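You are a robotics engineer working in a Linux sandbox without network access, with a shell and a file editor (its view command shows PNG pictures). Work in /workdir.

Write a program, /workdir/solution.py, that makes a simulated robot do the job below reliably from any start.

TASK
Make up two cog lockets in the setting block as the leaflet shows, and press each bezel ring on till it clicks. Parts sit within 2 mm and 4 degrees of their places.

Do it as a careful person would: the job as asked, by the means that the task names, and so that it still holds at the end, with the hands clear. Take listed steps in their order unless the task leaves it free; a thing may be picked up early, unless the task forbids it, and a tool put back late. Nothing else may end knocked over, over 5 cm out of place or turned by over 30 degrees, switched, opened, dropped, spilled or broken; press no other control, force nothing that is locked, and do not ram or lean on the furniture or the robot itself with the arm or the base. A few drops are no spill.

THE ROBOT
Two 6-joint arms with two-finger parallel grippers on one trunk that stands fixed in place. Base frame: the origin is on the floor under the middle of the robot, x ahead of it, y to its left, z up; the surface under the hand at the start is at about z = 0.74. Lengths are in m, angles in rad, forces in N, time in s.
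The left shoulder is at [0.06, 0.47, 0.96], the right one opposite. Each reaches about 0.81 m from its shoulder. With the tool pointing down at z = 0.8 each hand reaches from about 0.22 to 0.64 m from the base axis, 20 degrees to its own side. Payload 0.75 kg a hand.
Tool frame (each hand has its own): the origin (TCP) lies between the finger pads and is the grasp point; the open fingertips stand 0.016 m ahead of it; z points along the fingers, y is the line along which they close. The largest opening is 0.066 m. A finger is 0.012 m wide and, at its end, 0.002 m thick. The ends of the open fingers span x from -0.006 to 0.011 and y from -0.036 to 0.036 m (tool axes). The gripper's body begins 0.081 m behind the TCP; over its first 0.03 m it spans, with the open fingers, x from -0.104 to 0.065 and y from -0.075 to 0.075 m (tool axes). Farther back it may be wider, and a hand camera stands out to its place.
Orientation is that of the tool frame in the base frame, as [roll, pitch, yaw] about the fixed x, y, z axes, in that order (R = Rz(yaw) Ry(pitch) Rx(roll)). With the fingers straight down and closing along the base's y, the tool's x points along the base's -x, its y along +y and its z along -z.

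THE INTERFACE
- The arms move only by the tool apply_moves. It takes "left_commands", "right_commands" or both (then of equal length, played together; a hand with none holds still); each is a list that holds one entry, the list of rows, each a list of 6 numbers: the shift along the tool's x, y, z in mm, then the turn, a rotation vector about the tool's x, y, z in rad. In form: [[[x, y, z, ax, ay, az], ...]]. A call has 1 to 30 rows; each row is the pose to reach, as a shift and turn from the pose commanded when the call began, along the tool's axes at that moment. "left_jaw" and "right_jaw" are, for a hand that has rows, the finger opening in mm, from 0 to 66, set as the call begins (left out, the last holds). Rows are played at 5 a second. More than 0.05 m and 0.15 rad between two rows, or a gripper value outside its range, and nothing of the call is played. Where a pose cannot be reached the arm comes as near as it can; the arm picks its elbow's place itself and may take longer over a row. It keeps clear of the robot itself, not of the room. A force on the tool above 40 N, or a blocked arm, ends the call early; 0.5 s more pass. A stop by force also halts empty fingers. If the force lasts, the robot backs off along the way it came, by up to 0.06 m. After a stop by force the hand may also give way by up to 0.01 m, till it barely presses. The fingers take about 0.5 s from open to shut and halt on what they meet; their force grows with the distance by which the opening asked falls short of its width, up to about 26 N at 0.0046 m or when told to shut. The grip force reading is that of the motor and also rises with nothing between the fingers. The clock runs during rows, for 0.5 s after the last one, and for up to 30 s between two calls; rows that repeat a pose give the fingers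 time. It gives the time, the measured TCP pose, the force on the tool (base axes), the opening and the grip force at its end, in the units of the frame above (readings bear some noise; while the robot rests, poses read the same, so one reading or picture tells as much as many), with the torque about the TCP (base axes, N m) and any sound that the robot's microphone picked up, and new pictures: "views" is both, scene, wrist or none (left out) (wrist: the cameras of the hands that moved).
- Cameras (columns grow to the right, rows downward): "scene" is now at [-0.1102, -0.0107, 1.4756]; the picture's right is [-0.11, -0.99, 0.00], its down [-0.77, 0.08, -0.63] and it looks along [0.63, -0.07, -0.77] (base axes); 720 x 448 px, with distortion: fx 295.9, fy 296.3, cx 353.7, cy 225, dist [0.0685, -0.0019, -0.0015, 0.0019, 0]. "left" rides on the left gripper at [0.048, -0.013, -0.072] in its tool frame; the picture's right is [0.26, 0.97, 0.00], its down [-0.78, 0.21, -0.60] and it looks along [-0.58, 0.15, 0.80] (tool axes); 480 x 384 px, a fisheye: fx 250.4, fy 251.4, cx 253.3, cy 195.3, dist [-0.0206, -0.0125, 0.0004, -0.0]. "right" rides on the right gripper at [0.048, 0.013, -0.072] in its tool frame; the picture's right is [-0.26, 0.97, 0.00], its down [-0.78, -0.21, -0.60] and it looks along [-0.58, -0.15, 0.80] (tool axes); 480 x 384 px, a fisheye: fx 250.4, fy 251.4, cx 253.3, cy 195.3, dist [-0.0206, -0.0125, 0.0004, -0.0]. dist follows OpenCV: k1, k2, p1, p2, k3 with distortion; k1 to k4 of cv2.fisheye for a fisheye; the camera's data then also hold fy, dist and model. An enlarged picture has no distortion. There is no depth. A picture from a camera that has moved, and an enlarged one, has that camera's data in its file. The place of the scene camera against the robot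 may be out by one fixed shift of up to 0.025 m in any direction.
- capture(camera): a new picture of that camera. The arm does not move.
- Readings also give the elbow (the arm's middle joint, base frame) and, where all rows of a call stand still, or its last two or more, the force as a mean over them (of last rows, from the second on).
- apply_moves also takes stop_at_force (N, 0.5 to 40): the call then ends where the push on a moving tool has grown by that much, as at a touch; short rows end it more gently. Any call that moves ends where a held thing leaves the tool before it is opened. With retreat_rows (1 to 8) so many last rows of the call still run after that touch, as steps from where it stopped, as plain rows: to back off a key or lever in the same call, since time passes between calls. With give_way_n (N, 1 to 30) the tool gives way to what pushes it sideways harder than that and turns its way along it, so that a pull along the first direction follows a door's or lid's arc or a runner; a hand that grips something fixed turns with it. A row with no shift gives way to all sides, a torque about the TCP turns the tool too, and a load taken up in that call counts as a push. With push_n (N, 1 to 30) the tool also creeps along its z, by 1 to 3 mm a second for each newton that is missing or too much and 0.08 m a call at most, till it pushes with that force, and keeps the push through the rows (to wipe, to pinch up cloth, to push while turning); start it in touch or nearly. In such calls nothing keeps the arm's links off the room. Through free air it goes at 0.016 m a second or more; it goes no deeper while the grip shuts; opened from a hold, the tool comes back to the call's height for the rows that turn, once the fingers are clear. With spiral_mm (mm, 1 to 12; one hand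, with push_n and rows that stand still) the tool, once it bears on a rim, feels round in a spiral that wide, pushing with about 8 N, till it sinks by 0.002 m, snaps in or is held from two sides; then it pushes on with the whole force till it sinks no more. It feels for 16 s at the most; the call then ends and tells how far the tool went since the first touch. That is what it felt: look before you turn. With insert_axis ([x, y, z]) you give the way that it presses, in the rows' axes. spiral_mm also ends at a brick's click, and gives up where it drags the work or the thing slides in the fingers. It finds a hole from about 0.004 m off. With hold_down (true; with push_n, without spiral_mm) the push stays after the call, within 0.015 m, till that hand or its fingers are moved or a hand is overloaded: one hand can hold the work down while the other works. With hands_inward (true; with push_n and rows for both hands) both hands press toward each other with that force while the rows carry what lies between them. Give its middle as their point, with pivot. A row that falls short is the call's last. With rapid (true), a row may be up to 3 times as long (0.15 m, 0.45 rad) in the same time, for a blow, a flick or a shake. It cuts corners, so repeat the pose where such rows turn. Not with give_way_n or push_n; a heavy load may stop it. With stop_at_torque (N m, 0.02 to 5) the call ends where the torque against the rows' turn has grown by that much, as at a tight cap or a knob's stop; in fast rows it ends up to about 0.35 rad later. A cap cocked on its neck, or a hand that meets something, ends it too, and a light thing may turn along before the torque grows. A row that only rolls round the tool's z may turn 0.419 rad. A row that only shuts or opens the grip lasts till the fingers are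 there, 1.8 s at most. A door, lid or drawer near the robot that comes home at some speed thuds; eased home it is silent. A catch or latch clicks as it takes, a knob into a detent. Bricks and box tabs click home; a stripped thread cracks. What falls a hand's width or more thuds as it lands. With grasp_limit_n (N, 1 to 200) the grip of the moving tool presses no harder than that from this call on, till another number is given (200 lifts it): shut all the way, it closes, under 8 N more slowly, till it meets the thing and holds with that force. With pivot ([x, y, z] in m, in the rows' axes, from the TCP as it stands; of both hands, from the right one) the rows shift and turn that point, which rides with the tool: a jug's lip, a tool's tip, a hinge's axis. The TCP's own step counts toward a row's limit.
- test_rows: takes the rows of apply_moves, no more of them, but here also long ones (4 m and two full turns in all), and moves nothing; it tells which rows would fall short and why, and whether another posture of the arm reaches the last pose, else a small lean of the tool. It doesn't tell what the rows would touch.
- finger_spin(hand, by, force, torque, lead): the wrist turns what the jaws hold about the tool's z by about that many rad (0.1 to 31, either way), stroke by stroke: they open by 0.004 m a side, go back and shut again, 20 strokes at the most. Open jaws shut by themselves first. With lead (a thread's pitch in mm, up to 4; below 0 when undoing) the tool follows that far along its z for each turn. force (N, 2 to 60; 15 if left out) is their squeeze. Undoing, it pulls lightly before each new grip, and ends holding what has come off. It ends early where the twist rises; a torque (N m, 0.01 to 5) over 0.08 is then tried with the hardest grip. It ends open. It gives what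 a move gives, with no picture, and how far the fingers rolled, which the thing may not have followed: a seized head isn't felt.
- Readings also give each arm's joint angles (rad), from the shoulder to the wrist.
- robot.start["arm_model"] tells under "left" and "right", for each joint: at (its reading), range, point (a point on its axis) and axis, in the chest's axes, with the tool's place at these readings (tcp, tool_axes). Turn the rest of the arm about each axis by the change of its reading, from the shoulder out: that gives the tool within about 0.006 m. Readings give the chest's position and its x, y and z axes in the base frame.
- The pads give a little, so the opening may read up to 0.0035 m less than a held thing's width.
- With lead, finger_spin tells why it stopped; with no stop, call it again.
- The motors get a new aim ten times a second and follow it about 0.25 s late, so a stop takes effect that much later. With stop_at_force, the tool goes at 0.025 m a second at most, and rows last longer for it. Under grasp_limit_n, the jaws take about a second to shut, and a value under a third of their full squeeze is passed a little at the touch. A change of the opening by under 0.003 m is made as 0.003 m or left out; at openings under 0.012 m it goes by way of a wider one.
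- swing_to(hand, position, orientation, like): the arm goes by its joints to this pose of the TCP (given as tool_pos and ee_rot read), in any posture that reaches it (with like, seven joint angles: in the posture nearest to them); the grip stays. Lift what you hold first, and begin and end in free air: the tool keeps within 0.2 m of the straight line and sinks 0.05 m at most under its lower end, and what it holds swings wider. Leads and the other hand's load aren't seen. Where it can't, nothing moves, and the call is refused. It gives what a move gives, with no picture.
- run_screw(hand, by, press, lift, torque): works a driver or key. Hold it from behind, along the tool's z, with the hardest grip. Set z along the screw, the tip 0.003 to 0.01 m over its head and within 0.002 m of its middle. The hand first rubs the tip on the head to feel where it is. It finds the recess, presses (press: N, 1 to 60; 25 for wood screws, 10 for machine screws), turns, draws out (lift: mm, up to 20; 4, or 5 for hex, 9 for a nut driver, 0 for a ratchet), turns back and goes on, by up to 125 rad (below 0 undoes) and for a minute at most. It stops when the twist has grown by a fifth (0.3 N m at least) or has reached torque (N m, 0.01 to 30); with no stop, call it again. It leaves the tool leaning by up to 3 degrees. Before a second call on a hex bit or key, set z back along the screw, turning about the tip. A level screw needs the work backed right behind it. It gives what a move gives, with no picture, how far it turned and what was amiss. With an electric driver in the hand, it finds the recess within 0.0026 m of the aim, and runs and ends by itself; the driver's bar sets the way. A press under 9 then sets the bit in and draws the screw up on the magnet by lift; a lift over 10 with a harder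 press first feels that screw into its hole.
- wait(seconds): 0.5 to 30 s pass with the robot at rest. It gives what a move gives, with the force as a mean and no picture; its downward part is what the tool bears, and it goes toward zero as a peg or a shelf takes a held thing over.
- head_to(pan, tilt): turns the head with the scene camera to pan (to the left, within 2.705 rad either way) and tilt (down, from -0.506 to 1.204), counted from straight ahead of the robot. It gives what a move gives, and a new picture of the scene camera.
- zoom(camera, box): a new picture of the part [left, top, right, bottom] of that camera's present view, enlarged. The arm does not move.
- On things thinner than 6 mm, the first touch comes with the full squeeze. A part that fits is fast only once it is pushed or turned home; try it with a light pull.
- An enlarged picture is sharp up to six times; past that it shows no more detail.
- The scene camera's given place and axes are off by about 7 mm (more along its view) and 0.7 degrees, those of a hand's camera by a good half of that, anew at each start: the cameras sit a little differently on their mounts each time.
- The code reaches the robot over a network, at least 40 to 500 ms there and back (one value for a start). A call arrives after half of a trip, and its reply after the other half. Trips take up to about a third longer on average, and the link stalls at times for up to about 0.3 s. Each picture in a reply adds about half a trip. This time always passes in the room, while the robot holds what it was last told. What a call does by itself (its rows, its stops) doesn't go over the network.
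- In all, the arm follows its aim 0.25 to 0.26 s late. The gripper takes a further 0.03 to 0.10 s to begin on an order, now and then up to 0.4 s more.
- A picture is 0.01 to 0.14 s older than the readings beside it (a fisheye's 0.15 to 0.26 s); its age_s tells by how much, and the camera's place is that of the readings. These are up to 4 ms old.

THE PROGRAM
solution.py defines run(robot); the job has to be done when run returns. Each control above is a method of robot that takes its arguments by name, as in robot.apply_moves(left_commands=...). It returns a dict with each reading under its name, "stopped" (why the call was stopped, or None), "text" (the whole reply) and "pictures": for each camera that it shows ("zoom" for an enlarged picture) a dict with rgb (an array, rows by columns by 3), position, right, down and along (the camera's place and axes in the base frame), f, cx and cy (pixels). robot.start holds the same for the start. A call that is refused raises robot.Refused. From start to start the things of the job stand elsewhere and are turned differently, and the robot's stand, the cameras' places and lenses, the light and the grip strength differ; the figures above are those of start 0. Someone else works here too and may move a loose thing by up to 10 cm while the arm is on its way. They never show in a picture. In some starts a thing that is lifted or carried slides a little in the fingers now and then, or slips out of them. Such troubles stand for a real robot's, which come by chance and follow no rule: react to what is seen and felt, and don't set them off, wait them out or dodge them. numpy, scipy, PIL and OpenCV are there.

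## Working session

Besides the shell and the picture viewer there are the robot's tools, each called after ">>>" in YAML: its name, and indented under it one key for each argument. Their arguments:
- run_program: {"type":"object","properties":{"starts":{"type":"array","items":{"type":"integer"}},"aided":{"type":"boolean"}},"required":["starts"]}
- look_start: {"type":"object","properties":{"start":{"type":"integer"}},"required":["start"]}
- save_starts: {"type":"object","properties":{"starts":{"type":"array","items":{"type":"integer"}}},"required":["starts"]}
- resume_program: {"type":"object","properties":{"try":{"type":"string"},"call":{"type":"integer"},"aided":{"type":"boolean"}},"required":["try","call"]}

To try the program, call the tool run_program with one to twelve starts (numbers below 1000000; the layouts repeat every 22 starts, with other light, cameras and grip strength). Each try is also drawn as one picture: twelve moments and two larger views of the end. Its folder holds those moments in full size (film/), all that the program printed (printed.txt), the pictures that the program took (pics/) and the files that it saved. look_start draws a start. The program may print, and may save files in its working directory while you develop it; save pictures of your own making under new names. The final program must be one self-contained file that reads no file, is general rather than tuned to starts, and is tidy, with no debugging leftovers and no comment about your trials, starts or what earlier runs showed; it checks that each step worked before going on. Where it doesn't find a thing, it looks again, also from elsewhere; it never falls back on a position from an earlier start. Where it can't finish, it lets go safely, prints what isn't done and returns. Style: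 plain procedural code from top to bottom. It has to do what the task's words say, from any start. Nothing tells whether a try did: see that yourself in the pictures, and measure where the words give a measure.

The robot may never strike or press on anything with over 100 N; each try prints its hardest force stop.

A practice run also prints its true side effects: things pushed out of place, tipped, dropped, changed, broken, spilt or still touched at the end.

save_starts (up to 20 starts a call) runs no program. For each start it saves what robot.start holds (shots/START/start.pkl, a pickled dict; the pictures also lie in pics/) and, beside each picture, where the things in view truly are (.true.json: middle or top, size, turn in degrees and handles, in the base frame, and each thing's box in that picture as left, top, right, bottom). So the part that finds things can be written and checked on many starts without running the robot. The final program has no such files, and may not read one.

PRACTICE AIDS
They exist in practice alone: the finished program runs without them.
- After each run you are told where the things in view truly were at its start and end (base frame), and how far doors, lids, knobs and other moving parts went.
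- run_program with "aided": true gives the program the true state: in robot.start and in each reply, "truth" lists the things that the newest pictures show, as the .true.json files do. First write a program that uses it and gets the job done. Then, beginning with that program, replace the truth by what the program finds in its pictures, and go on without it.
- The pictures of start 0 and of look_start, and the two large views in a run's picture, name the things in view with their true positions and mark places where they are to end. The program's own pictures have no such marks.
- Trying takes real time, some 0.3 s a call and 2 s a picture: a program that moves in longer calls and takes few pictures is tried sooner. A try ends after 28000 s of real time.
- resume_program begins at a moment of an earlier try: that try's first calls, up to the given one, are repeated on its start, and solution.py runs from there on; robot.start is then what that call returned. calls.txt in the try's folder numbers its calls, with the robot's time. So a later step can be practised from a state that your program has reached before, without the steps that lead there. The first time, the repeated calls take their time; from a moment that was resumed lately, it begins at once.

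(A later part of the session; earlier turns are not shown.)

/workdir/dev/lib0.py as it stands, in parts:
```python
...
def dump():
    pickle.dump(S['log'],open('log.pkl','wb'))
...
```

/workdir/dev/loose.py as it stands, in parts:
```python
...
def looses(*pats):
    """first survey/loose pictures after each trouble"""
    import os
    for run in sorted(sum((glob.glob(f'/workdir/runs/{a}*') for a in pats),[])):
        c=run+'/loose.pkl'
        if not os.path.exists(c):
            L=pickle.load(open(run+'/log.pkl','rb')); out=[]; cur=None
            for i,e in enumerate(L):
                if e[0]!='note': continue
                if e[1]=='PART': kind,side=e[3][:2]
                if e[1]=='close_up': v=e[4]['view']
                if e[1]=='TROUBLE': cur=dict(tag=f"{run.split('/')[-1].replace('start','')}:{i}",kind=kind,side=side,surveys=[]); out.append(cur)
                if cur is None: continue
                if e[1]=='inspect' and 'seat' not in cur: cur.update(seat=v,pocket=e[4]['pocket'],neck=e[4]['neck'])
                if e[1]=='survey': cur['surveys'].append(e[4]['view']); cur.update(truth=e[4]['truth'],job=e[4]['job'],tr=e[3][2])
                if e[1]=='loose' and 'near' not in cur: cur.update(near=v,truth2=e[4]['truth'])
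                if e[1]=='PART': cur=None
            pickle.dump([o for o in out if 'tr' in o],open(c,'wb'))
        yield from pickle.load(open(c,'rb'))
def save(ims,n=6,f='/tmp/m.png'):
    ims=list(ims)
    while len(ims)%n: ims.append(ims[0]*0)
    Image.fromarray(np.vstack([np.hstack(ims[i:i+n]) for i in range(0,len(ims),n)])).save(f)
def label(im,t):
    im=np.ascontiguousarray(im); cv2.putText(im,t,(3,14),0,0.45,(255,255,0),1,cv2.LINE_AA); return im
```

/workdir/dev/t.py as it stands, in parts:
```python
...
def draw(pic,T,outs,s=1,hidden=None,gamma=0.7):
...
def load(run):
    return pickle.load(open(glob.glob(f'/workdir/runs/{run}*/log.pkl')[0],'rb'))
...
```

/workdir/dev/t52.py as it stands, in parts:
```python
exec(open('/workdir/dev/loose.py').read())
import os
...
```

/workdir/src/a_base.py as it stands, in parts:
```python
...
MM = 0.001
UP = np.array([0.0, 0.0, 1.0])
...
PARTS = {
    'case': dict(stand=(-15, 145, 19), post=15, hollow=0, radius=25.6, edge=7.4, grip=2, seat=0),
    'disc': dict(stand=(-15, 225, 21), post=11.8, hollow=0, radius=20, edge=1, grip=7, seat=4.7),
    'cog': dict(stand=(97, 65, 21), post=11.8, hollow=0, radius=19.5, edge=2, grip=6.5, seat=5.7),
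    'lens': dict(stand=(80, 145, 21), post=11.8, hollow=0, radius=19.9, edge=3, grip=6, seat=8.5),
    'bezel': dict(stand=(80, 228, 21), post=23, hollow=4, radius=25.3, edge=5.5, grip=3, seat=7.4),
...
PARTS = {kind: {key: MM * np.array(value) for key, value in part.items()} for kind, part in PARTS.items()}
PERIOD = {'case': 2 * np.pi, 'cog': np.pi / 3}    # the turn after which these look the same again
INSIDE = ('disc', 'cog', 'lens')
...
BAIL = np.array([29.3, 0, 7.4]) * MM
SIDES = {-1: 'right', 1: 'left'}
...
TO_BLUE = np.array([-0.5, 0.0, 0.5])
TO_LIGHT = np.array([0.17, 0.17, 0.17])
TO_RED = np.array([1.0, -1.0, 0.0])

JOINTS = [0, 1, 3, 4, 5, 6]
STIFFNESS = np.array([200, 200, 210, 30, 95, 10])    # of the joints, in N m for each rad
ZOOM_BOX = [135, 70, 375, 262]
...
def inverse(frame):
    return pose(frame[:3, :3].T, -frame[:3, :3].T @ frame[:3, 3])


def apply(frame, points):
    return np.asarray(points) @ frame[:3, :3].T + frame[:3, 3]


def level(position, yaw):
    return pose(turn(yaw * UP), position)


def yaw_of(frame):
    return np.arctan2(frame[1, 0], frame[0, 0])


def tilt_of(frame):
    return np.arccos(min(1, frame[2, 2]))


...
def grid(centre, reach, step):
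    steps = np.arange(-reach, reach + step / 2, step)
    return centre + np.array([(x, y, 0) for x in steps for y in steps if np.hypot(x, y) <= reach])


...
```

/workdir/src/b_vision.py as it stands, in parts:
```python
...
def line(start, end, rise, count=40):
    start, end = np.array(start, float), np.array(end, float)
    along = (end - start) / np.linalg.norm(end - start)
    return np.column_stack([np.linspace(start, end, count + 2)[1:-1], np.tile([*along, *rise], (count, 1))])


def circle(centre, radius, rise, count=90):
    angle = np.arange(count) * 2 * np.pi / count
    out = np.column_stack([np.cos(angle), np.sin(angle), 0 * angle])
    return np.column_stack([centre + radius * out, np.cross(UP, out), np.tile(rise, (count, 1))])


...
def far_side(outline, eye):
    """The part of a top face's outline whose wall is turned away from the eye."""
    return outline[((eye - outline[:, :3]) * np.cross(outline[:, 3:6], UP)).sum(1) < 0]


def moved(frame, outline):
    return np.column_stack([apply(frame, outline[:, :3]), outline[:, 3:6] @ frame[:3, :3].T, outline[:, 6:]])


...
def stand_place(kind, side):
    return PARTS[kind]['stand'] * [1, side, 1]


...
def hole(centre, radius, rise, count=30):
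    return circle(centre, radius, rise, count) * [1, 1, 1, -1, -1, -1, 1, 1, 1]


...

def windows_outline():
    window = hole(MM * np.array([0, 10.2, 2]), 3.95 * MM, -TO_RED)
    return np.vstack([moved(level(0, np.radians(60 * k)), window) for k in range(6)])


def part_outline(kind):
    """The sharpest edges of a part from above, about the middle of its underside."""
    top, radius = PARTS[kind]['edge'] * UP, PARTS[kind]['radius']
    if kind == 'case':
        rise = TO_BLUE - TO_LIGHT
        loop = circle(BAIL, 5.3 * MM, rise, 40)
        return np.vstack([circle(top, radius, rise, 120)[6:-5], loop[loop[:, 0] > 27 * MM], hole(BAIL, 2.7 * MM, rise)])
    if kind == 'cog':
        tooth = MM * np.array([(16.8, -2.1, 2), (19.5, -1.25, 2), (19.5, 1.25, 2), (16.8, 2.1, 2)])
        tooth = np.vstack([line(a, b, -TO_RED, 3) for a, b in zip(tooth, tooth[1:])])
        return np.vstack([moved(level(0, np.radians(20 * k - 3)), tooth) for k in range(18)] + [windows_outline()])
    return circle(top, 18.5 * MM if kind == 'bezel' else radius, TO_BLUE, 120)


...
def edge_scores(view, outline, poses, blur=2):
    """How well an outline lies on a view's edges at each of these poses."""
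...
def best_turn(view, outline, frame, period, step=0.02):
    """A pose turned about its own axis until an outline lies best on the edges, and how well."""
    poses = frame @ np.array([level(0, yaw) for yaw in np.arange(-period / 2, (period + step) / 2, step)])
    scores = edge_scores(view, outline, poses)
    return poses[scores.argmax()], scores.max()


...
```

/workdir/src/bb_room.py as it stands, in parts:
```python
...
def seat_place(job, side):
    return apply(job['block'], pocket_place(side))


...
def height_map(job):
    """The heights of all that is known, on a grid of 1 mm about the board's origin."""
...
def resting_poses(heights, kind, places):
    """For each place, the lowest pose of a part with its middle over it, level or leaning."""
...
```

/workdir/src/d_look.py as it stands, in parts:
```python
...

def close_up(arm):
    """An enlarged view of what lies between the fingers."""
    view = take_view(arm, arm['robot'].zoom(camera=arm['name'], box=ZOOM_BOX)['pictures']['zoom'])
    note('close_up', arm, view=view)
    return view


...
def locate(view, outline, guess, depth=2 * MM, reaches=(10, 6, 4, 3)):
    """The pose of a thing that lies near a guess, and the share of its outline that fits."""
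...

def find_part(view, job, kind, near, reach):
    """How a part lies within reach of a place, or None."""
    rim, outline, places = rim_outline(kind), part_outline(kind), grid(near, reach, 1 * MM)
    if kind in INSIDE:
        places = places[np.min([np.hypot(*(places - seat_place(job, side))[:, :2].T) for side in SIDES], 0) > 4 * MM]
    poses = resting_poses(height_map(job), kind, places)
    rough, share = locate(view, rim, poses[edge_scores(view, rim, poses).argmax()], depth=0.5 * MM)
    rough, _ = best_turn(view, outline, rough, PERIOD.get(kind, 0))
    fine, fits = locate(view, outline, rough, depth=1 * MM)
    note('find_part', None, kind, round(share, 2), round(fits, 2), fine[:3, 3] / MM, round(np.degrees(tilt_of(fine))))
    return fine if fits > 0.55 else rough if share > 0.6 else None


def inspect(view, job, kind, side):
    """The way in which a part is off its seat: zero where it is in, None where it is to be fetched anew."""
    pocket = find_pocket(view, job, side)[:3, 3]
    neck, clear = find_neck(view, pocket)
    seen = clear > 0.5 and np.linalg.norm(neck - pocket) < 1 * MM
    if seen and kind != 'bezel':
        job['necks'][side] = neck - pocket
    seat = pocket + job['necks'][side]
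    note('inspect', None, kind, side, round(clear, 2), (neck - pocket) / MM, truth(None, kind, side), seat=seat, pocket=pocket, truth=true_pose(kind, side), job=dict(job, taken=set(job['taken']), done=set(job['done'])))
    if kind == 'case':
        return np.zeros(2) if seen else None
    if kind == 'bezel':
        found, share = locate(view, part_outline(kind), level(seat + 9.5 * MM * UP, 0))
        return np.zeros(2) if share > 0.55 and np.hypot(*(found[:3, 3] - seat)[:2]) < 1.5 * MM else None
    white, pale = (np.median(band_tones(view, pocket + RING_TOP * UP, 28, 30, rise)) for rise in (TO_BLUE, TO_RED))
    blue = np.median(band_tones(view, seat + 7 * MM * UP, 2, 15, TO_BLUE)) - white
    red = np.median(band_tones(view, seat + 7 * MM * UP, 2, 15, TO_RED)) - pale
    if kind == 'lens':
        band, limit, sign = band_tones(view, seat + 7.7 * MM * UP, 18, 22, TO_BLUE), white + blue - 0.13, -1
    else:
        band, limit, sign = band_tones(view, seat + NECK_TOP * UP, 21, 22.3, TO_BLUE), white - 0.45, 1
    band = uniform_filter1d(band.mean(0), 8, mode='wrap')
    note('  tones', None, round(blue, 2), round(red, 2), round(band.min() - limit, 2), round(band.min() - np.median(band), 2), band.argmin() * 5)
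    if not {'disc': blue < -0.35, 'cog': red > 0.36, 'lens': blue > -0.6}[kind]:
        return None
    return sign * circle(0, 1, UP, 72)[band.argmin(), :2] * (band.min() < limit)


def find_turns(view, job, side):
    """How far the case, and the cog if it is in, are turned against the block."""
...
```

```bash
cd /workdir && python3 - <<'E'
p='src/d_look.py'; s=open(p).read()
s=s.replace("return np.zeros(2) if share > 0.55 and np.hypot(*(found[:3, 3] - seat)[:2]) < 1.5 * MM else None",
"return np.zeros(2) if clear < 0.45 and share > 0.5 and np.hypot(*(found[:3, 3] - seat)[:2]) < 2 * MM else None")
s=s.replace("round(np.degrees(tilt_of(fine))))\n","round(np.degrees(tilt_of(fine))), near=near, reach=reach, job=dict(job, taken=set(job['taken']), done=set(job['done'])))\n")
open(p,'w').write(s)
E
cat > dev/finds.py <<'E'
exec(open('/workdir/dev/loose.py').read())
import os
def finds(*pats):
    """close-ups in which a part was sought: tag kind view near reach job truth"""
    for run in sorted(sum((glob.glob(f'/workdir/runs/{a}*') for a in pats),[])):
        c=run+'/finds.pkl'; name=run.split('/')[-1].replace('start','')
        if not os.path.exists(c):
            L=pickle.load(open(run+'/log.pkl','rb')); out=[]; job=dict(board=np.eye(4),block=np.eye(4),taken=set(),done=set()); T=None; tr=None
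            for i,e in enumerate(L):
                if e[0]!='note': continue
                if e[1]=='PART': kind,side=e[3][:2]; T=level(stand_place(kind,side),0); tr=(kind,0,0,0); fresh=True; job=dict(job,taken=job['taken']|{(kind,side)})
                if e[1]=='close_up': v=e[4]['view']
                if e[1]=='survey': job,T,tr=e[4]['job'],e[4]['truth'],e[3][2]; fresh=False
                if e[1]=='loose': out.append(dict(tag=f'{name}:{i}',kind=kind,view=v,near=e[4]['truth'][:3,3]+[0.003,-0.003,0],reach=0.012,job=job,truth=e[4]['truth'],tilt=tr[3],fresh=False))
                if e[1]=='find_part':
                    near=e[4].get('near', v['hand'][:3,3]*[1,1,0]); out.append(dict(tag=f'{name}:{i}',kind=kind,view=v,near=near,reach=e[4].get('reach',0.012+0.016*(np.hypot(near[0],abs(near[1])-0.045)<0.006)),job=e[4].get('job',job),truth=T,tilt=tr[3],fresh=fresh))
            pickle.dump(out,open(c,'wb'))
        yield from pickle.load(open(c,'rb'))
E
cat > dev/t53.py <<'E'
exec(open('/workdir/dev/finds.py').read())
def rim_outline(kind):
    part = PARTS[kind]; top = part['edge'] * UP
    if kind == 'cog':
        return circle(top, 18.2 * MM, -TO_RED, 60)
    rim = circle(top, part['radius'], TO_BLUE - TO_LIGHT, 60)
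    return np.vstack([rim, hole(top, 18.5 * MM, TO_BLUE - TO_LIGHT, 60)]) if kind == 'bezel' else rim
def fp(view, job, kind, near, reach):
    rim, outline, places = rim_outline(kind), part_outline(kind), grid(near, reach, 1 * MM)
    if kind in INSIDE:
        places = places[np.min([np.hypot(*(places - seat_place(job, side))[:, :2].T) for side in SIDES], 0) > 4 * MM]
    poses = resting_poses(height_map(job), kind, places)
    sc=edge_scores(view, rim, poses)
    poses = poses[np.argsort(-sc)[:12 if kind in PERIOD else 1]]
    guess, s2 = max((best_turn(view, outline, p, PERIOD.get(kind, 0)) for p in poses), key=lambda f: f[1])
    if kind=='bezel': rim=far_side(rim, apply(inverse(guess), view['camera'][:3,3]))
    a=locate(view, outline, guess, depth=1*MM); b=locate(view, rim, guess, depth=0.5*MM)
    return a,b,sc.max(),s2,rim
ims=[]; seen=set()
for o in finds('026','027','028'):
    if o['kind'] not in sys.argv[1].split(','): continue
    T=o['truth']; there=np.hypot(*(T[:3,3]-o['near'])[:2])<o['reach']
    key=(o['tag'][:6],o['kind'],tuple((T[:3,3]*300).round()),tuple((o['near'][:2]*100).round()),round(yaw_of(o['view']['hand'])*2))
    if key in seen: continue
    seen.add(key)
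    a,b,s1,s2,rim=fp(o['view'],o['job'],o['kind'],o['near'],o['reach'])
    f=lambda r: '%.2f err %4.1f %4.1f tilt %2d'%(r[1],np.hypot(*(r[0][:3,3]-T[:3,3])[:2])/MM,(r[0][2,3]-T[2,3])/MM,np.degrees(tilt_of(r[0])))
    print(o['tag'],o['kind'],'THERE' if there else 'no   ',o['tilt'],'| %.2f %.2f | fine'%(s1,s2),f(a),'| rim',f(b))
    if there and not o['fresh']: ims.append(label(cv2.resize(draw(o['view']['picture'],o['view']['camera'],[moved(a[0],part_outline(o['kind'])),moved(b[0],rim)])[:340,70:410],(266,266),interpolation=cv2.INTER_AREA),o['tag']))
save(ims,6)
E
python3 dev/t53.py cog,bezel
```

```text
026_44:1442 bezel THERE 6 | 0.22 0.16 | fine 0.30 err  0.3  6.9 tilt  9 | rim 0.41 err  1.7  8.0 tilt 10
026_44:1507 bezel THERE 6 | 0.18 0.08 | fine 0.08 err  2.0  7.4 tilt  9 | rim 0.34 err  2.6  8.3 tilt 11
026_44:1580 bezel THERE 6 | 0.15 0.12 | fine 0.28 err  7.2  6.2 tilt 11 | rim 0.15 err  7.9  6.3 tilt 11
026_44:1867 bezel THERE 14 | 0.78 -0.75 | fine 0.00 err  1.0  0.3 tilt 15 | rim 0.90 err  1.0 -1.8 tilt 15
026_44:1971 bezel THERE 0 | 0.75 -0.72 | fine 0.00 err  1.0 -0.3 tilt  0 | rim 0.52 err  1.2 -0.6 tilt  0
026_44:2065 bezel THERE 0 | 0.80 -0.74 | fine 0.00 err  1.4 -0.3 tilt  0 | rim 0.45 err  1.3 -0.5 tilt  0
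026_44:2171 bezel THERE 0 | 0.75 -0.71 | fine 0.00 err  1.4 -0.3 tilt  0 | rim 0.48 err  0.8 -0.5 tilt  0
026_44:2231 bezel THERE 0 | 0.77 -0.69 | fine 0.00 err  1.0 -0.3 tilt  0 | rim 0.43 err  1.0 -0.4 tilt  0
026_45:1473 bezel THERE 0 | 0.18 0.70 | fine 1.00 err  1.3 -0.2 tilt  0 | rim 0.50 err  1.0 -0.6 tilt  0
026_45:1525 bezel THERE 1 | 0.26 0.05 | fine 0.47 err  0.6 -0.5 tilt  0 | rim 0.56 err  0.1 -0.5 tilt  0
026_45:1713 bezel THERE 29 | 0.78 -0.48 | fine 0.13 err  1.5 -0.5 tilt 26 | rim 1.00 err  2.1 -2.2 tilt 28
026_45:1770 bezel THERE 29 | 0.36 0.37 | fine 0.82 err  0.6  0.2 tilt 15 | rim 0.69 err  0.3 -1.0 tilt 14
026_46:674 cog THERE 0 | 0.51 0.74 | fine 0.96 err  0.8  0.6 tilt  0 | rim 0.20 err  2.0  0.0 tilt  0
026_46:1540 bezel THERE 15 | 0.70 -0.43 | fine 0.26 err  0.5 -0.9 tilt 17 | rim 0.89 err  0.2 -1.5 tilt 14
026_46:1736 bezel THERE 9 | 0.18 0.06 | fine 0.23 err  5.8  6.0 tilt 10 | rim 0.47 err  2.9  5.3 tilt 13
026_46:1797 bezel THERE 8 | 0.18 0.23 | fine 0.75 err  1.4  2.5 tilt  6 | rim 0.29 err  1.3  5.9 tilt  5
026_46:1866 bezel THERE 8 | 0.17 0.03 | fine 0.21 err  5.7  7.1 tilt 10 | rim 0.10 err  5.0  6.1 tilt 11
026_46:1988 bezel THERE 8 | 0.13 0.04 | fine 0.21 err  6.4  7.4 tilt  9 | rim 0.11 err  5.4  6.5 tilt  9
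026_47:814 cog THERE 0 | 0.47 0.77 | fine 0.97 err  1.2  0.8 tilt  0 | rim 0.13 err  1.1  0.0 tilt  0
026_47:970 cog THERE 19 | 0.46 0.61 | fine 0.83 err  0.7  0.7 tilt 18 | rim 0.28 err  1.0  0.5 tilt 20
026_47:1033 cog THERE 24 | 0.48 0.67 | fine 0.89 err  0.3  0.3 tilt 23 | rim 0.32 err  1.4  0.8 tilt 20
026_47:1330 bezel THERE 29 | 0.79 -0.53 | fine 0.14 err  2.5 -1.5 tilt 27 | rim 0.91 err  2.0 -1.6 tilt 27
026_47:1382 bezel THERE 30 | 0.81 -0.49 | fine 0.18 err  1.8 -1.5 tilt 27 | rim 0.91 err  2.0 -1.9 tilt 27
026_47:1432 bezel THERE 19 | 0.33 0.17 | fine 0.72 err  1.6 -0.3 tilt 20 | rim 0.52 err  2.5 -0.0 tilt 13
026_47:1652 bezel THERE 0 | 0.31 0.37 | fine 0.82 err  0.3  0.4 tilt  3 | rim 0.55 err  1.2  0.3 tilt  8
028_48:389 cog THERE 0 | 0.49 0.75 | fine 0.96 err  1.4 -0.3 tilt  0 | rim 0.32 err  2.6 -0.0 tilt  0
028_48:471 cog no    0 | 0.12 0.08 | fine 0.11 err 30.0 -34.0 tilt  0 | rim 0.12 err 29.1 -34.0 tilt  0
028_48:486 cog no    0 | 0.24 0.11 | fine 0.07 err 33.2 -34.0 tilt  0 | rim 0.20 err 32.1 -34.0 tilt  0
028_48:501 cog no    0 | 0.27 0.09 | fine 0.09 err 87.7 -0.3 tilt  0 | rim 0.28 err 86.2 -0.5 tilt  0
028_48:516 cog no    0 | 0.22 0.10 | fine 0.13 err 22.0 -34.1 tilt  0 | rim 0.20 err 21.7 -34.0 tilt  0
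028_48:531 cog no    0 | 0.14 0.08 | fine 0.04 err 73.0 -22.0 tilt  0 | rim 0.08 err 73.3 -22.0 tilt  0
028_48:593 cog no    0 | 0.09 0.07 | fine 0.09 err 32.0 -34.0 tilt  0 | rim 0.13 err 30.0 -34.0 tilt  0
028_48:655 cog no    0 | 0.19 0.11 | fine 0.13 err 23.2 -33.9 tilt  0 | rim 0.17 err 23.3 -34.0 tilt  0
028_48:719 cog THERE 0 | 0.44 0.61 | fine 0.84 err  1.0  0.0 tilt  0 | rim 0.23 err  2.2 -0.5 tilt  0
028_48:732 cog no    0 | 0.23 0.18 | fine 0.20 err 15.7 -5.1 tilt 26 | rim 0.13 err 17.3 -5.0 tilt 26
028_48:760 cog no    0 | 0.16 0.05 | fine 0.01 err 60.3 -34.0 tilt  0 | rim 0.03 err 60.3 -34.0 tilt  0
028_48:775 cog no    0 | 0.18 0.11 | fine 0.11 err 71.6 -22.6 tilt 36 | rim 0.22 err 71.9 -21.8 tilt 36
028_48:878 cog no    0 | 0.16 0.06 | fine 0.01 err 60.0 -34.0 tilt  0 | rim 0.03 err 59.9 -34.0 tilt  0
028_48:891 cog no    0 | 0.21 0.11 | fine 0.10 err 72.5 -21.7 tilt 36 | rim 0.20 err 73.4 -21.8 tilt 37
028_48:951 cog THERE 0 | 0.43 0.61 | fine 0.74 err  1.1  0.1 tilt  5 | rim 0.18 err  0.6 -2.2 tilt 15
028_48:1094 cog no    0 | 0.15 0.07 | fine 0.06 err 80.5 -23.6 tilt 15 | rim 0.08 err 80.7 -23.1 tilt 15
028_48:1120 cog no    0 | 0.17 0.06 | fine 0.01 err 61.1 -34.0 tilt  0 | rim 0.08 err 60.4 -34.0 tilt  0
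028_48:1251 cog THERE 0 | 0.52 0.78 | fine 0.95 err  0.4  0.4 tilt  0 | rim 0.23 err  1.5  0.0 tilt  0
028_48:1458 bezel THERE 0 | 0.26 0.66 | fine 1.00 err  0.7  0.1 tilt  0 | rim 0.55 err  0.9 -0.3 tilt  0
028_48:1566 bezel THERE 24 | 0.59 -0.20 | fine 0.37 err  1.2  0.3 tilt 25 | rim 0.85 err  1.4 -0.9 tilt 24
028_48:1664 bezel THERE 21 | 0.70 -0.44 | fine 0.16 err  0.7  0.6 tilt 20 | rim 0.90 err  0.8 -1.6 tilt 21
028_48:1681 bezel THERE 21 | 0.62 -0.45 | fine 0.25 err  0.9 -1.4 tilt 22 | rim 0.90 err  0.7 -1.2 tilt 19
028_48:1826 bezel THERE 0 | 0.75 -0.71 | fine 0.00 err  0.8 -0.3 tilt  0 | rim 0.48 err  1.4 -0.4 tilt  0
028_48:1841 bezel no    0 | 0.23 0.01 | fine 0.36 err 164.6 32.1 tilt 10 | rim 0.38 err 164.0 31.4 tilt 12
028_48:1856 bezel no    0 | 0.10 0.08 | fine 0.10 err 237.4 31.3 tilt 14 | rim 0.12 err 237.3 30.5 tilt 15
028_48:1874 bezel no    0 | 0.08 0.16 | fine 0.23 err 46.8 15.0 tilt 10 | rim 0.22 err 46.5 14.4 tilt 10
028_48:1891 bezel no    0 | 0.08 -0.02 | fine 0.00 err 176.6 -0.3 tilt  0 | rim 0.07 err 176.1 -0.2 tilt  0
028_48:2103 bezel no    0 | 0.22 0.01 | fine 0.40 err 164.7 31.2 tilt 12 | rim 0.36 err 164.1 31.2 tilt 13
028_48:2141 bezel no    0 | 0.11 -0.09 | fine 0.17 err 250.2 29.5 tilt 14 | rim 0.12 err 251.6 28.4 tilt 15
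028_48:2156 bezel no    0 | 0.08 -0.00 | fine 0.00 err 178.4 -0.3 tilt  0 | rim 0.04 err 178.6 -0.3 tilt  0
028_49:351 cog THERE 0 | 0.52 0.73 | fine 0.94 err  0.7  0.5 tilt  0 | rim 0.30 err  0.7  0.0 tilt  0
028_49:431 cog THERE 21 | 0.54 0.46 | fine 0.73 err  1.1 -0.0 tilt 19 | rim 0.25 err  1.4 -0.2 tilt 20
028_49:444 cog THERE 21 | 0.40 0.23 | fine 0.39 err  1.0  1.2 tilt 19 | rim 0.22 err  0.8 -0.2 tilt 20
028_49:504 cog THERE 21 | 0.53 0.42 | fine 0.70 err  1.2 -0.3 tilt 19 | rim 0.25 err  1.8 -0.2 tilt 21
028_49:578 cog THERE 21 | 0.54 0.45 | fine 0.69 err  1.1 -0.1 tilt 19 | rim 0.27 err  1.1 -0.0 tilt 21
028_49:653 cog THERE 21 | 0.52 0.42 | fine 0.71 err  1.2 -0.1 tilt 19 | rim 0.28 err  0.9  0.1 tilt 20
028_49:813 cog THERE 21 | 0.39 0.23 | fine 0.42 err  0.9  0.8 tilt 19 | rim 0.12 err  0.4 -0.7 tilt 21
028_49:907 cog THERE 0 | 0.53 0.74 | fine 0.93 err  0.6  0.1 tilt  0 | rim 0.28 err  0.6 -0.0 tilt  0
028_49:1086 bezel THERE 0 | 0.21 0.70 | fine 1.00 err  0.7  0.3 tilt  0 | rim 0.62 err  0.8 -0.3 tilt  0
```

View /tmp/m.png

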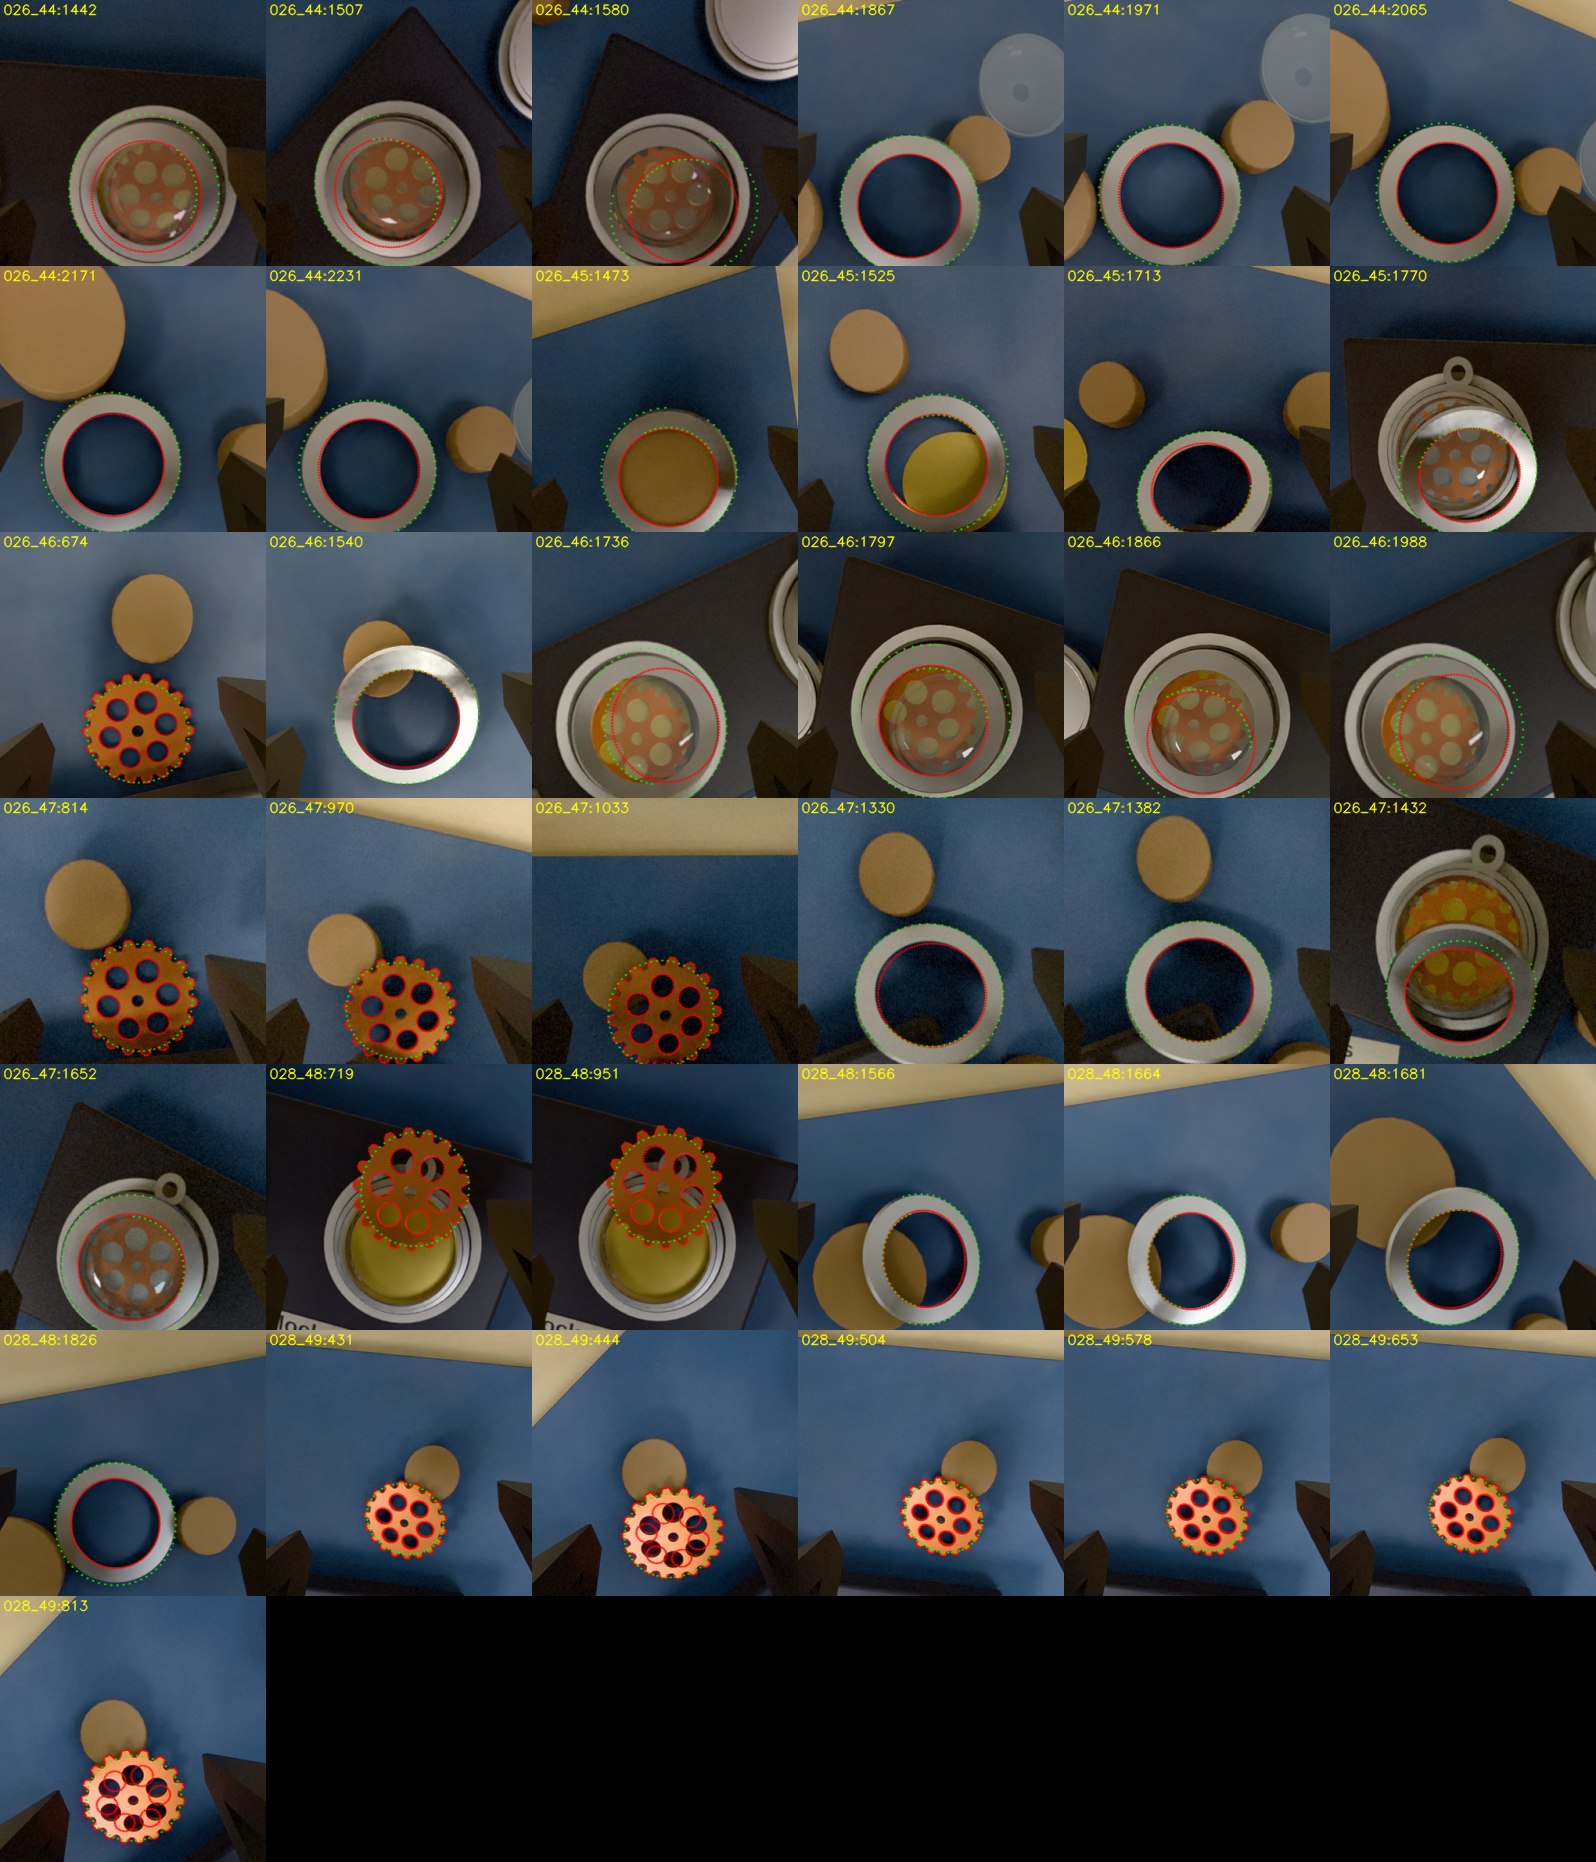

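```bash
cd /workdir && cat > dev/t54.py <<'E'
exec(open('/workdir/dev/finds.py').read())
D=[]; seen=set()
for o in finds('026','027','028'):
    T=o['truth']; o['there']=np.hypot(*(T[:3,3]-o['near'])[:2])<o['reach']
    key=(o['tag'][:6],o['kind'],tuple((T[:3,3]*300).round()),tuple((o['near'][:2]*100).round()),round(yaw_of(o['view']['hand'])*2))
    if key in seen or (o['kind']=='bezel' and T[2,3]<0.037 and np.hypot(T[0,3],abs(T[1,3])-0.045)<0.004): continue
    seen.add(key)
    if o['kind'] in('cog','bezel'):
        places=grid(o['near'],o['reach'],MM)
        if o['kind'] in INSIDE: places = places[np.min([np.hypot(*(places - seat_place(o['job'], side))[:, :2].T) for side in SIDES], 0) > 4 * MM]
        o['poses']=resting_poses(height_map(o['job']),o['kind'],places); D.append(o)
def rep(name,R):
    print(name,' '.join('%.2f'%s for s,t,e,z in R if t),'| no max %.2f'%max(s for s,t,e,z in R if not t),'| z %.1f'%np.median([z for s,t,e,z in R if t]))
for z,r in ((5.5,25.3),(4.5,25.3),(3.5,25.3),(2.5,25.3),(4.5,25),(5.5,24.7)):
  for far in (1,0):
    R=[]
    for o in D:
        if o['kind']!='bezel': continue
        rim=np.vstack([circle(z*MM*UP,r*MM,TO_BLUE-TO_LIGHT,60),hole(5.5*MM*UP,18.5*MM,TO_BLUE-TO_LIGHT,60)]); v=o['view']
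        g=o['poses'][edge_scores(v,rim,o['poses']).argmax()]
        if far: rim=far_side(rim,apply(inverse(g),v['camera'][:3,3]))
        f,s=locate(v,rim,g,depth=MM); R.append((s,o['there'],np.hypot(*(f-o['truth'])[:2,3])/MM,(f-o['truth'])[2,3]/MM))
    rep(f'bezel {z} {r} {far}',R)
for name,rise in (('red',-TO_RED),('red+blue',TO_BLUE-TO_RED),('r+b+.3l',TO_BLUE-TO_RED-0.3*TO_LIGHT),('r+b+.6l',TO_BLUE-TO_RED-0.6*TO_LIGHT)):
    R=[]
    for o in D:
        if o['kind']!='cog': continue
        v=o['view']; out=part_outline('cog'); out[:,6:]=rise
        poses=o['poses'][np.argsort(-edge_scores(v,circle(2*MM*UP,18.2*MM,rise,60),o['poses']))[:12]]
        g,_=max((best_turn(v,out,p,PERIOD['cog']) for p in poses),key=lambda f:f[1])
        f,s=locate(v,out,g,depth=MM); R.append((s,o['there'],np.hypot(*(f-o['truth'])[:2,3])/MM,(f-o['truth'])[2,3]/MM))
    rep(name,R)
E
python3 dev/t54.py
```

```text
bezel 5.5 25.3 1 0.42 0.33 0.14 0.90 0.57 0.71 1.00 1.00 0.57 0.60 1.00 0.66 0.94 0.47 0.29 0.14 0.12 0.91 0.91 0.56 0.55 0.67 0.92 0.98 0.90 0.57 0.67 | no max 0.38 | z -1.2
bezel 5.5 25.3 0 0.28 0.23 0.18 0.77 0.57 0.51 0.50 0.50 0.41 0.51 0.59 0.54 0.64 0.19 0.23 0.20 0.19 0.63 0.62 0.49 0.62 0.48 0.69 0.70 0.71 0.62 0.42 | no max 0.23 | z -0.4
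bezel 4.5 25.3 1 0.31 0.33 0.35 0.92 0.90 0.91 1.00 1.00 0.60 0.75 0.97 0.72 0.92 0.53 0.37 0.33 0.46 0.89 0.88 0.56 0.55 0.68 0.94 0.97 0.92 0.72 0.72 | no max 0.33 | z -0.6
bezel 4.5 25.3 0 0.22 0.21 0.17 0.83 0.82 0.84 0.95 0.90 0.46 0.61 0.82 0.74 0.83 0.33 0.28 0.27 0.29 0.82 0.81 0.43 0.58 0.60 0.78 0.88 0.80 0.88 0.51 | no max 0.25 | z -0.1
bezel 3.5 25.3 1 0.40 0.30 0.37 0.93 0.90 0.91 1.00 1.00 0.67 0.75 0.94 0.72 0.92 0.53 0.30 0.33 0.45 0.86 0.85 0.60 0.53 0.80 0.97 0.95 0.92 0.90 0.80 | no max 0.34 | z -0.0
bezel 3.5 25.3 0 0.27 0.19 0.20 0.96 0.94 1.00 1.00 1.00 0.49 0.58 0.81 0.72 0.93 0.32 0.21 0.18 0.26 0.79 0.86 0.34 0.57 0.64 0.77 0.84 0.80 0.97 0.55 | no max 0.28 | z 0.1
bezel 2.5 25.3 1 0.33 0.28 0.35 0.93 0.90 0.91 1.00 1.00 0.67 0.76 0.92 0.69 0.92 0.51 0.30 0.37 0.50 0.86 0.85 0.57 0.53 0.82 0.95 0.95 0.89 0.92 0.61 | no max 0.36 | z 0.9
bezel 2.5 25.3 0 0.30 0.16 0.33 0.96 0.88 0.97 1.00 1.00 0.45 0.58 0.73 0.63 0.71 0.32 0.19 0.21 0.26 0.67 0.66 0.32 0.62 0.67 0.69 0.74 0.69 0.95 0.50 | no max 0.28 | z 0.3
bezel 4.5 25 1 0.28 0.32 0.33 0.93 0.90 1.00 1.00 1.00 0.62 0.93 1.00 0.72 0.98 0.56 0.29 0.35 0.38 0.94 0.91 0.57 0.53 0.82 0.98 1.00 0.92 0.92 0.80 | no max 0.31 | z 0.1
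bezel 4.5 25 0 0.23 0.19 0.18 0.96 0.95 1.00 1.00 1.00 0.50 0.71 0.78 0.72 0.82 0.33 0.18 0.20 0.28 0.86 0.76 0.36 0.59 0.66 0.82 0.78 0.74 0.95 0.53 | no max 0.25 | z 0.0
bezel 5.5 24.7 1 0.30 0.30 0.19 0.93 0.90 1.00 1.00 1.00 0.68 0.94 1.00 0.75 1.00 0.56 0.11 0.11 0.33 0.95 0.94 0.59 0.55 0.82 0.98 1.00 0.94 0.92 0.82 | no max 0.32 | z 0.3
bezel 5.5 24.7 0 0.20 0.19 0.22 0.97 0.95 1.00 1.00 1.00 0.50 0.72 0.73 0.71 0.90 0.34 0.20 0.19 0.25 0.88 0.71 0.38 0.64 0.69 0.84 0.73 0.80 0.95 0.54 | no max 0.23 | z 0.5
red 0.96 0.97 0.83 0.89 0.96 0.84 0.74 0.95 0.94 0.73 0.39 0.70 0.69 0.71 0.42 0.93 | no max 0.20 | z 0.2
red+blue 1.00 1.00 0.94 0.97 0.99 0.88 0.83 1.00 1.00 0.89 0.68 0.86 0.88 0.84 0.58 1.00 | no max 0.20 | z 0.3
r+b+.3l 1.00 1.00 0.96 0.98 1.00 0.89 0.84 1.00 1.00 0.94 0.76 0.93 0.95 0.87 0.74 1.00 | no max 0.22 | z 0.3
r+b+.6l 1.00 1.00 0.98 0.98 1.00 0.90 0.85 1.00 1.00 0.94 0.79 0.94 0.94 0.94 0.76 1.00 | no max 0.20 | z 0.2
```

```bash
cd /workdir && python3 - <<'E'
p='src/a_base.py'; s=open(p).read()
s=s.replace("TO_RED = np.array([1.0, -1.0, 0.0])\n","TO_RED = np.array([1.0, -1.0, 0.0])\nTO_BOARD = TO_BLUE - TO_LIGHT\nOFF_COPPER = TO_BLUE - TO_RED - 0.5 * TO_LIGHT\n")
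open(p,'w').write(s)
p='src/b_vision.py'; s=open(p).read()
old=s[s.index("    part = PARTS[kind]\n    return circle(part['edge'] * UP, part['radius'] - 1.2"):s.index("def windows_outline")]
s=s.replace(old,"""    radius = PARTS[kind]['radius'] - MM * {'cog': 1.3, 'bezel': 0.6}.get(kind, 0)
    return circle(PARTS[kind]['edge'] * UP, radius, OFF_COPPER if kind == 'cog' else TO_BOARD, 60)


""")
s=s.replace("3.95 * MM, -TO_RED)","3.95 * MM, OFF_COPPER)").replace("line(a, b, -TO_RED, 3)","line(a, b, OFF_COPPER, 3)")
s=s.replace("""        rise = TO_BLUE - TO_LIGHT
        loop = circle(BAIL, 5.3 * MM, rise, 40)
        return np.vstack([circle(top, radius, rise, 120)[6:-5], loop[loop[:, 0] > 27 * MM], hole(BAIL, 2.7 * MM, rise)])
""","""        body, loop = circle(top, radius, TO_BOARD, 120), circle(BAIL, 5.3 * MM, TO_BOARD, 40)
        return np.vstack([body[6:-5], loop[loop[:, 0] > 27 * MM], hole(BAIL, 2.7 * MM, TO_BOARD)])
""")
open(p,'w').write(s)
p='src/d_look.py'; s=open(p).read()
old=s[s.index("    rough, share = locate(view, rim, poses["):s.index("    note('find_part'")]
s=s.replace(old,"""    likely = poses[np.argsort(-edge_scores(view, rim, poses))[:12]]
    rough, share = locate(view, rim, likely[0], depth=1 * MM)
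    turned = [best_turn(view, outline, guess, PERIOD.get(kind, 0)) for guess in (rough, *likely)]
    fine, fits = locate(view, outline, max(turned, key=lambda guess: guess[1])[0], depth=1 * MM)
""")
open(p,'w').write(s)
E
cat > dev/t55.py <<'E'
exec(open('/workdir/dev/finds.py').read())
N=[]
def note(tag,arm,*a,**k):
    if tag=='find_part': N.append(a)
seen=set()
for kind in PARTS:
  yes=[];no=[]
  for o in finds(*sys.argv[1:]):
    if o['kind']!=kind: continue
    T=o['truth']; there=np.hypot(*(T[:3,3]-o['near'])[:2])<o['reach']
    key=(o['tag'][:6],o['kind'],tuple((T[:3,3]*300).round()),tuple((o['near'][:2]*100).round()),round(yaw_of(o['view']['hand'])*2))
    if key in seen or (T[2,3]>0.028 and np.hypot(T[0,3],abs(T[1,3])-0.045)<0.004): continue
    seen.add(key)
    f=find_part(o['view'],o['job'],kind,o['near'],o['reach']); a=N[-1]
    if there:
        err=None if f is None else np.hypot(*(f-T)[:2,3])/MM
        yes.append('%.2f/%.2f'%a[1:3]+('' if err is not None and err<2.2 and abs(np.degrees(tilt_of(f))-o['tilt'])<6 else ' [%s tilt %s err %s %s]'%(o['tag'],o['tilt'],err and round(err,1),f is not None and round(np.degrees(tilt_of(f))))))
    else: no.append('%.2f/%.2f'%a[1:3]+(' [%s FALSE]'%o['tag'] if f is not None else ''))
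  print(kind,'there:',*yes); print('   not there:',*no)
E
python3 dev/t55.py 026 027 028
cat > dev/t56.py <<'E'
exec(open('/workdir/dev/t.py').read())
for run in ('028_start48','028_start49'):
    L=load(run); necks={1:np.zeros(3),-1:np.zeros(3)}
    for i,e in enumerate(L):
        if e[0]!='note': continue
        if e[1]=='close_up': v=e[4]['view']
        if e[1]=='inspect': job=e[4]['job']; kind=e[3][0]; seat=e[4]['seat']-e[4]['pocket']
        if e[1]=='turns' and len(e[3][2])>1:
            side=e[3][0]
            print(run,i,kind,e[3][2],np.degrees(find_turns(v,dict(job,done=job['done']|{(kind,side)},necks={side:seat}),side)),e[3][3][2],e[3][4][2])
E
python3 dev/t56.py
```

```text
case there: 0.78/0.87 0.80/0.88 0.90/0.93 0.92/0.97 0.95/1.00 0.77/0.88 0.55/0.87 [026_45:215 tilt 15 err 0.7 26] 0.95/1.00 [026_45:274 tilt 0 err 0.8 10] 0.83/0.91 0.93/0.98 [026_46:201 tilt 32 err 3.3 30] 0.85/0.96 [026_46:256 tilt 32 err 3.4 29] 0.78/0.80 [026_46:313 tilt 32 err 3.7 24] 0.88/0.93 [026_46:364 tilt 31 err 2.5 29] 0.80/0.82 [026_46:417 tilt 31 err 3.9 23] 0.93/0.93 0.95/1.00 0.95/1.00 0.95/1.00 0.95/1.00
   not there:
disc there: 0.98/0.90 1.00/1.00 1.00/1.00 1.00/1.00 1.00/1.00 1.00/1.00 1.00/1.00 1.00/1.00 1.00/1.00 1.00/1.00 0.98/0.89 1.00/1.00 1.00/1.00 1.00/1.00 1.00/1.00 1.00/1.00 1.00/1.00 1.00/1.00
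   not there:
cog there: 0.42/1.00 0.20/1.00 0.27/0.97 0.47/0.98 0.23/1.00 0.37/0.90 0.28/0.85 0.33/1.00 0.32/1.00 0.17/0.92 0.27/0.78 0.23/0.93 0.17/0.94 0.28/0.94 0.30/0.78 0.28/1.00
   not there: 0.15/0.11 0.30/0.10 0.37/0.13 0.17/0.15 0.20/0.11 0.13/0.09 0.20/0.11 0.25/0.83 [028_48:732 FALSE] 0.07/0.08 0.22/0.16 0.15/0.08 0.22/0.17 0.18/0.12 0.05/0.09
lens there: 0.92/0.87 0.78/0.17 1.00/0.73 [026_46:1202 tilt 46 err 3.4 43] 0.98/0.80 [026_46:1289 tilt 40 err 3.4 37] 0.90/0.90 1.00/0.99
   not there:
bezel there: 0.37/0.42 [026_44:1442 tilt 6 err None False] 0.33/0.77 0.40/0.31 [026_44:1580 tilt 6 err None False] 0.93/0.01 0.90/0.01 1.00/0.00 1.00/0.00 1.00/0.00 0.82/1.00 0.93/0.48 0.87/0.08 [026_45:1713 tilt 29 err 2.5 26] 0.77/0.82 [026_45:1770 tilt 29 err 0.6 15] 0.82/0.23 0.32/0.42 [026_46:1736 tilt 9 err None False] 0.42/0.69 0.45/0.79 0.35/0.25 [026_46:1988 tilt 8 err None False] 0.88/0.05 0.87/0.08 0.65/0.72 0.75/0.81 0.82/1.00 0.72/0.37 0.88/0.17 0.87/0.25 0.92/0.00 0.82/1.00
   not there: 0.42/0.52 0.20/0.40 0.25/0.28 0.17/0.00 0.43/0.62 [028_48:2103 FALSE] 0.13/0.13 0.17/0.00
028_start48 1351 cog [0.14 0.38] [0.14 0.38] 0 0
028_start48 1440 lens [-0.32  0.47] [-0.32  0.49] 0 0
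028_start49 975 cog [0.37 0.07] [0.37 0.06] 0 0
028_start49 1068 lens [0.37 0.2 ] [0.37 0.16] 0 0
028_start49 1177 bezel [0.14 0.27] [0.14 0.27] 0 0
```

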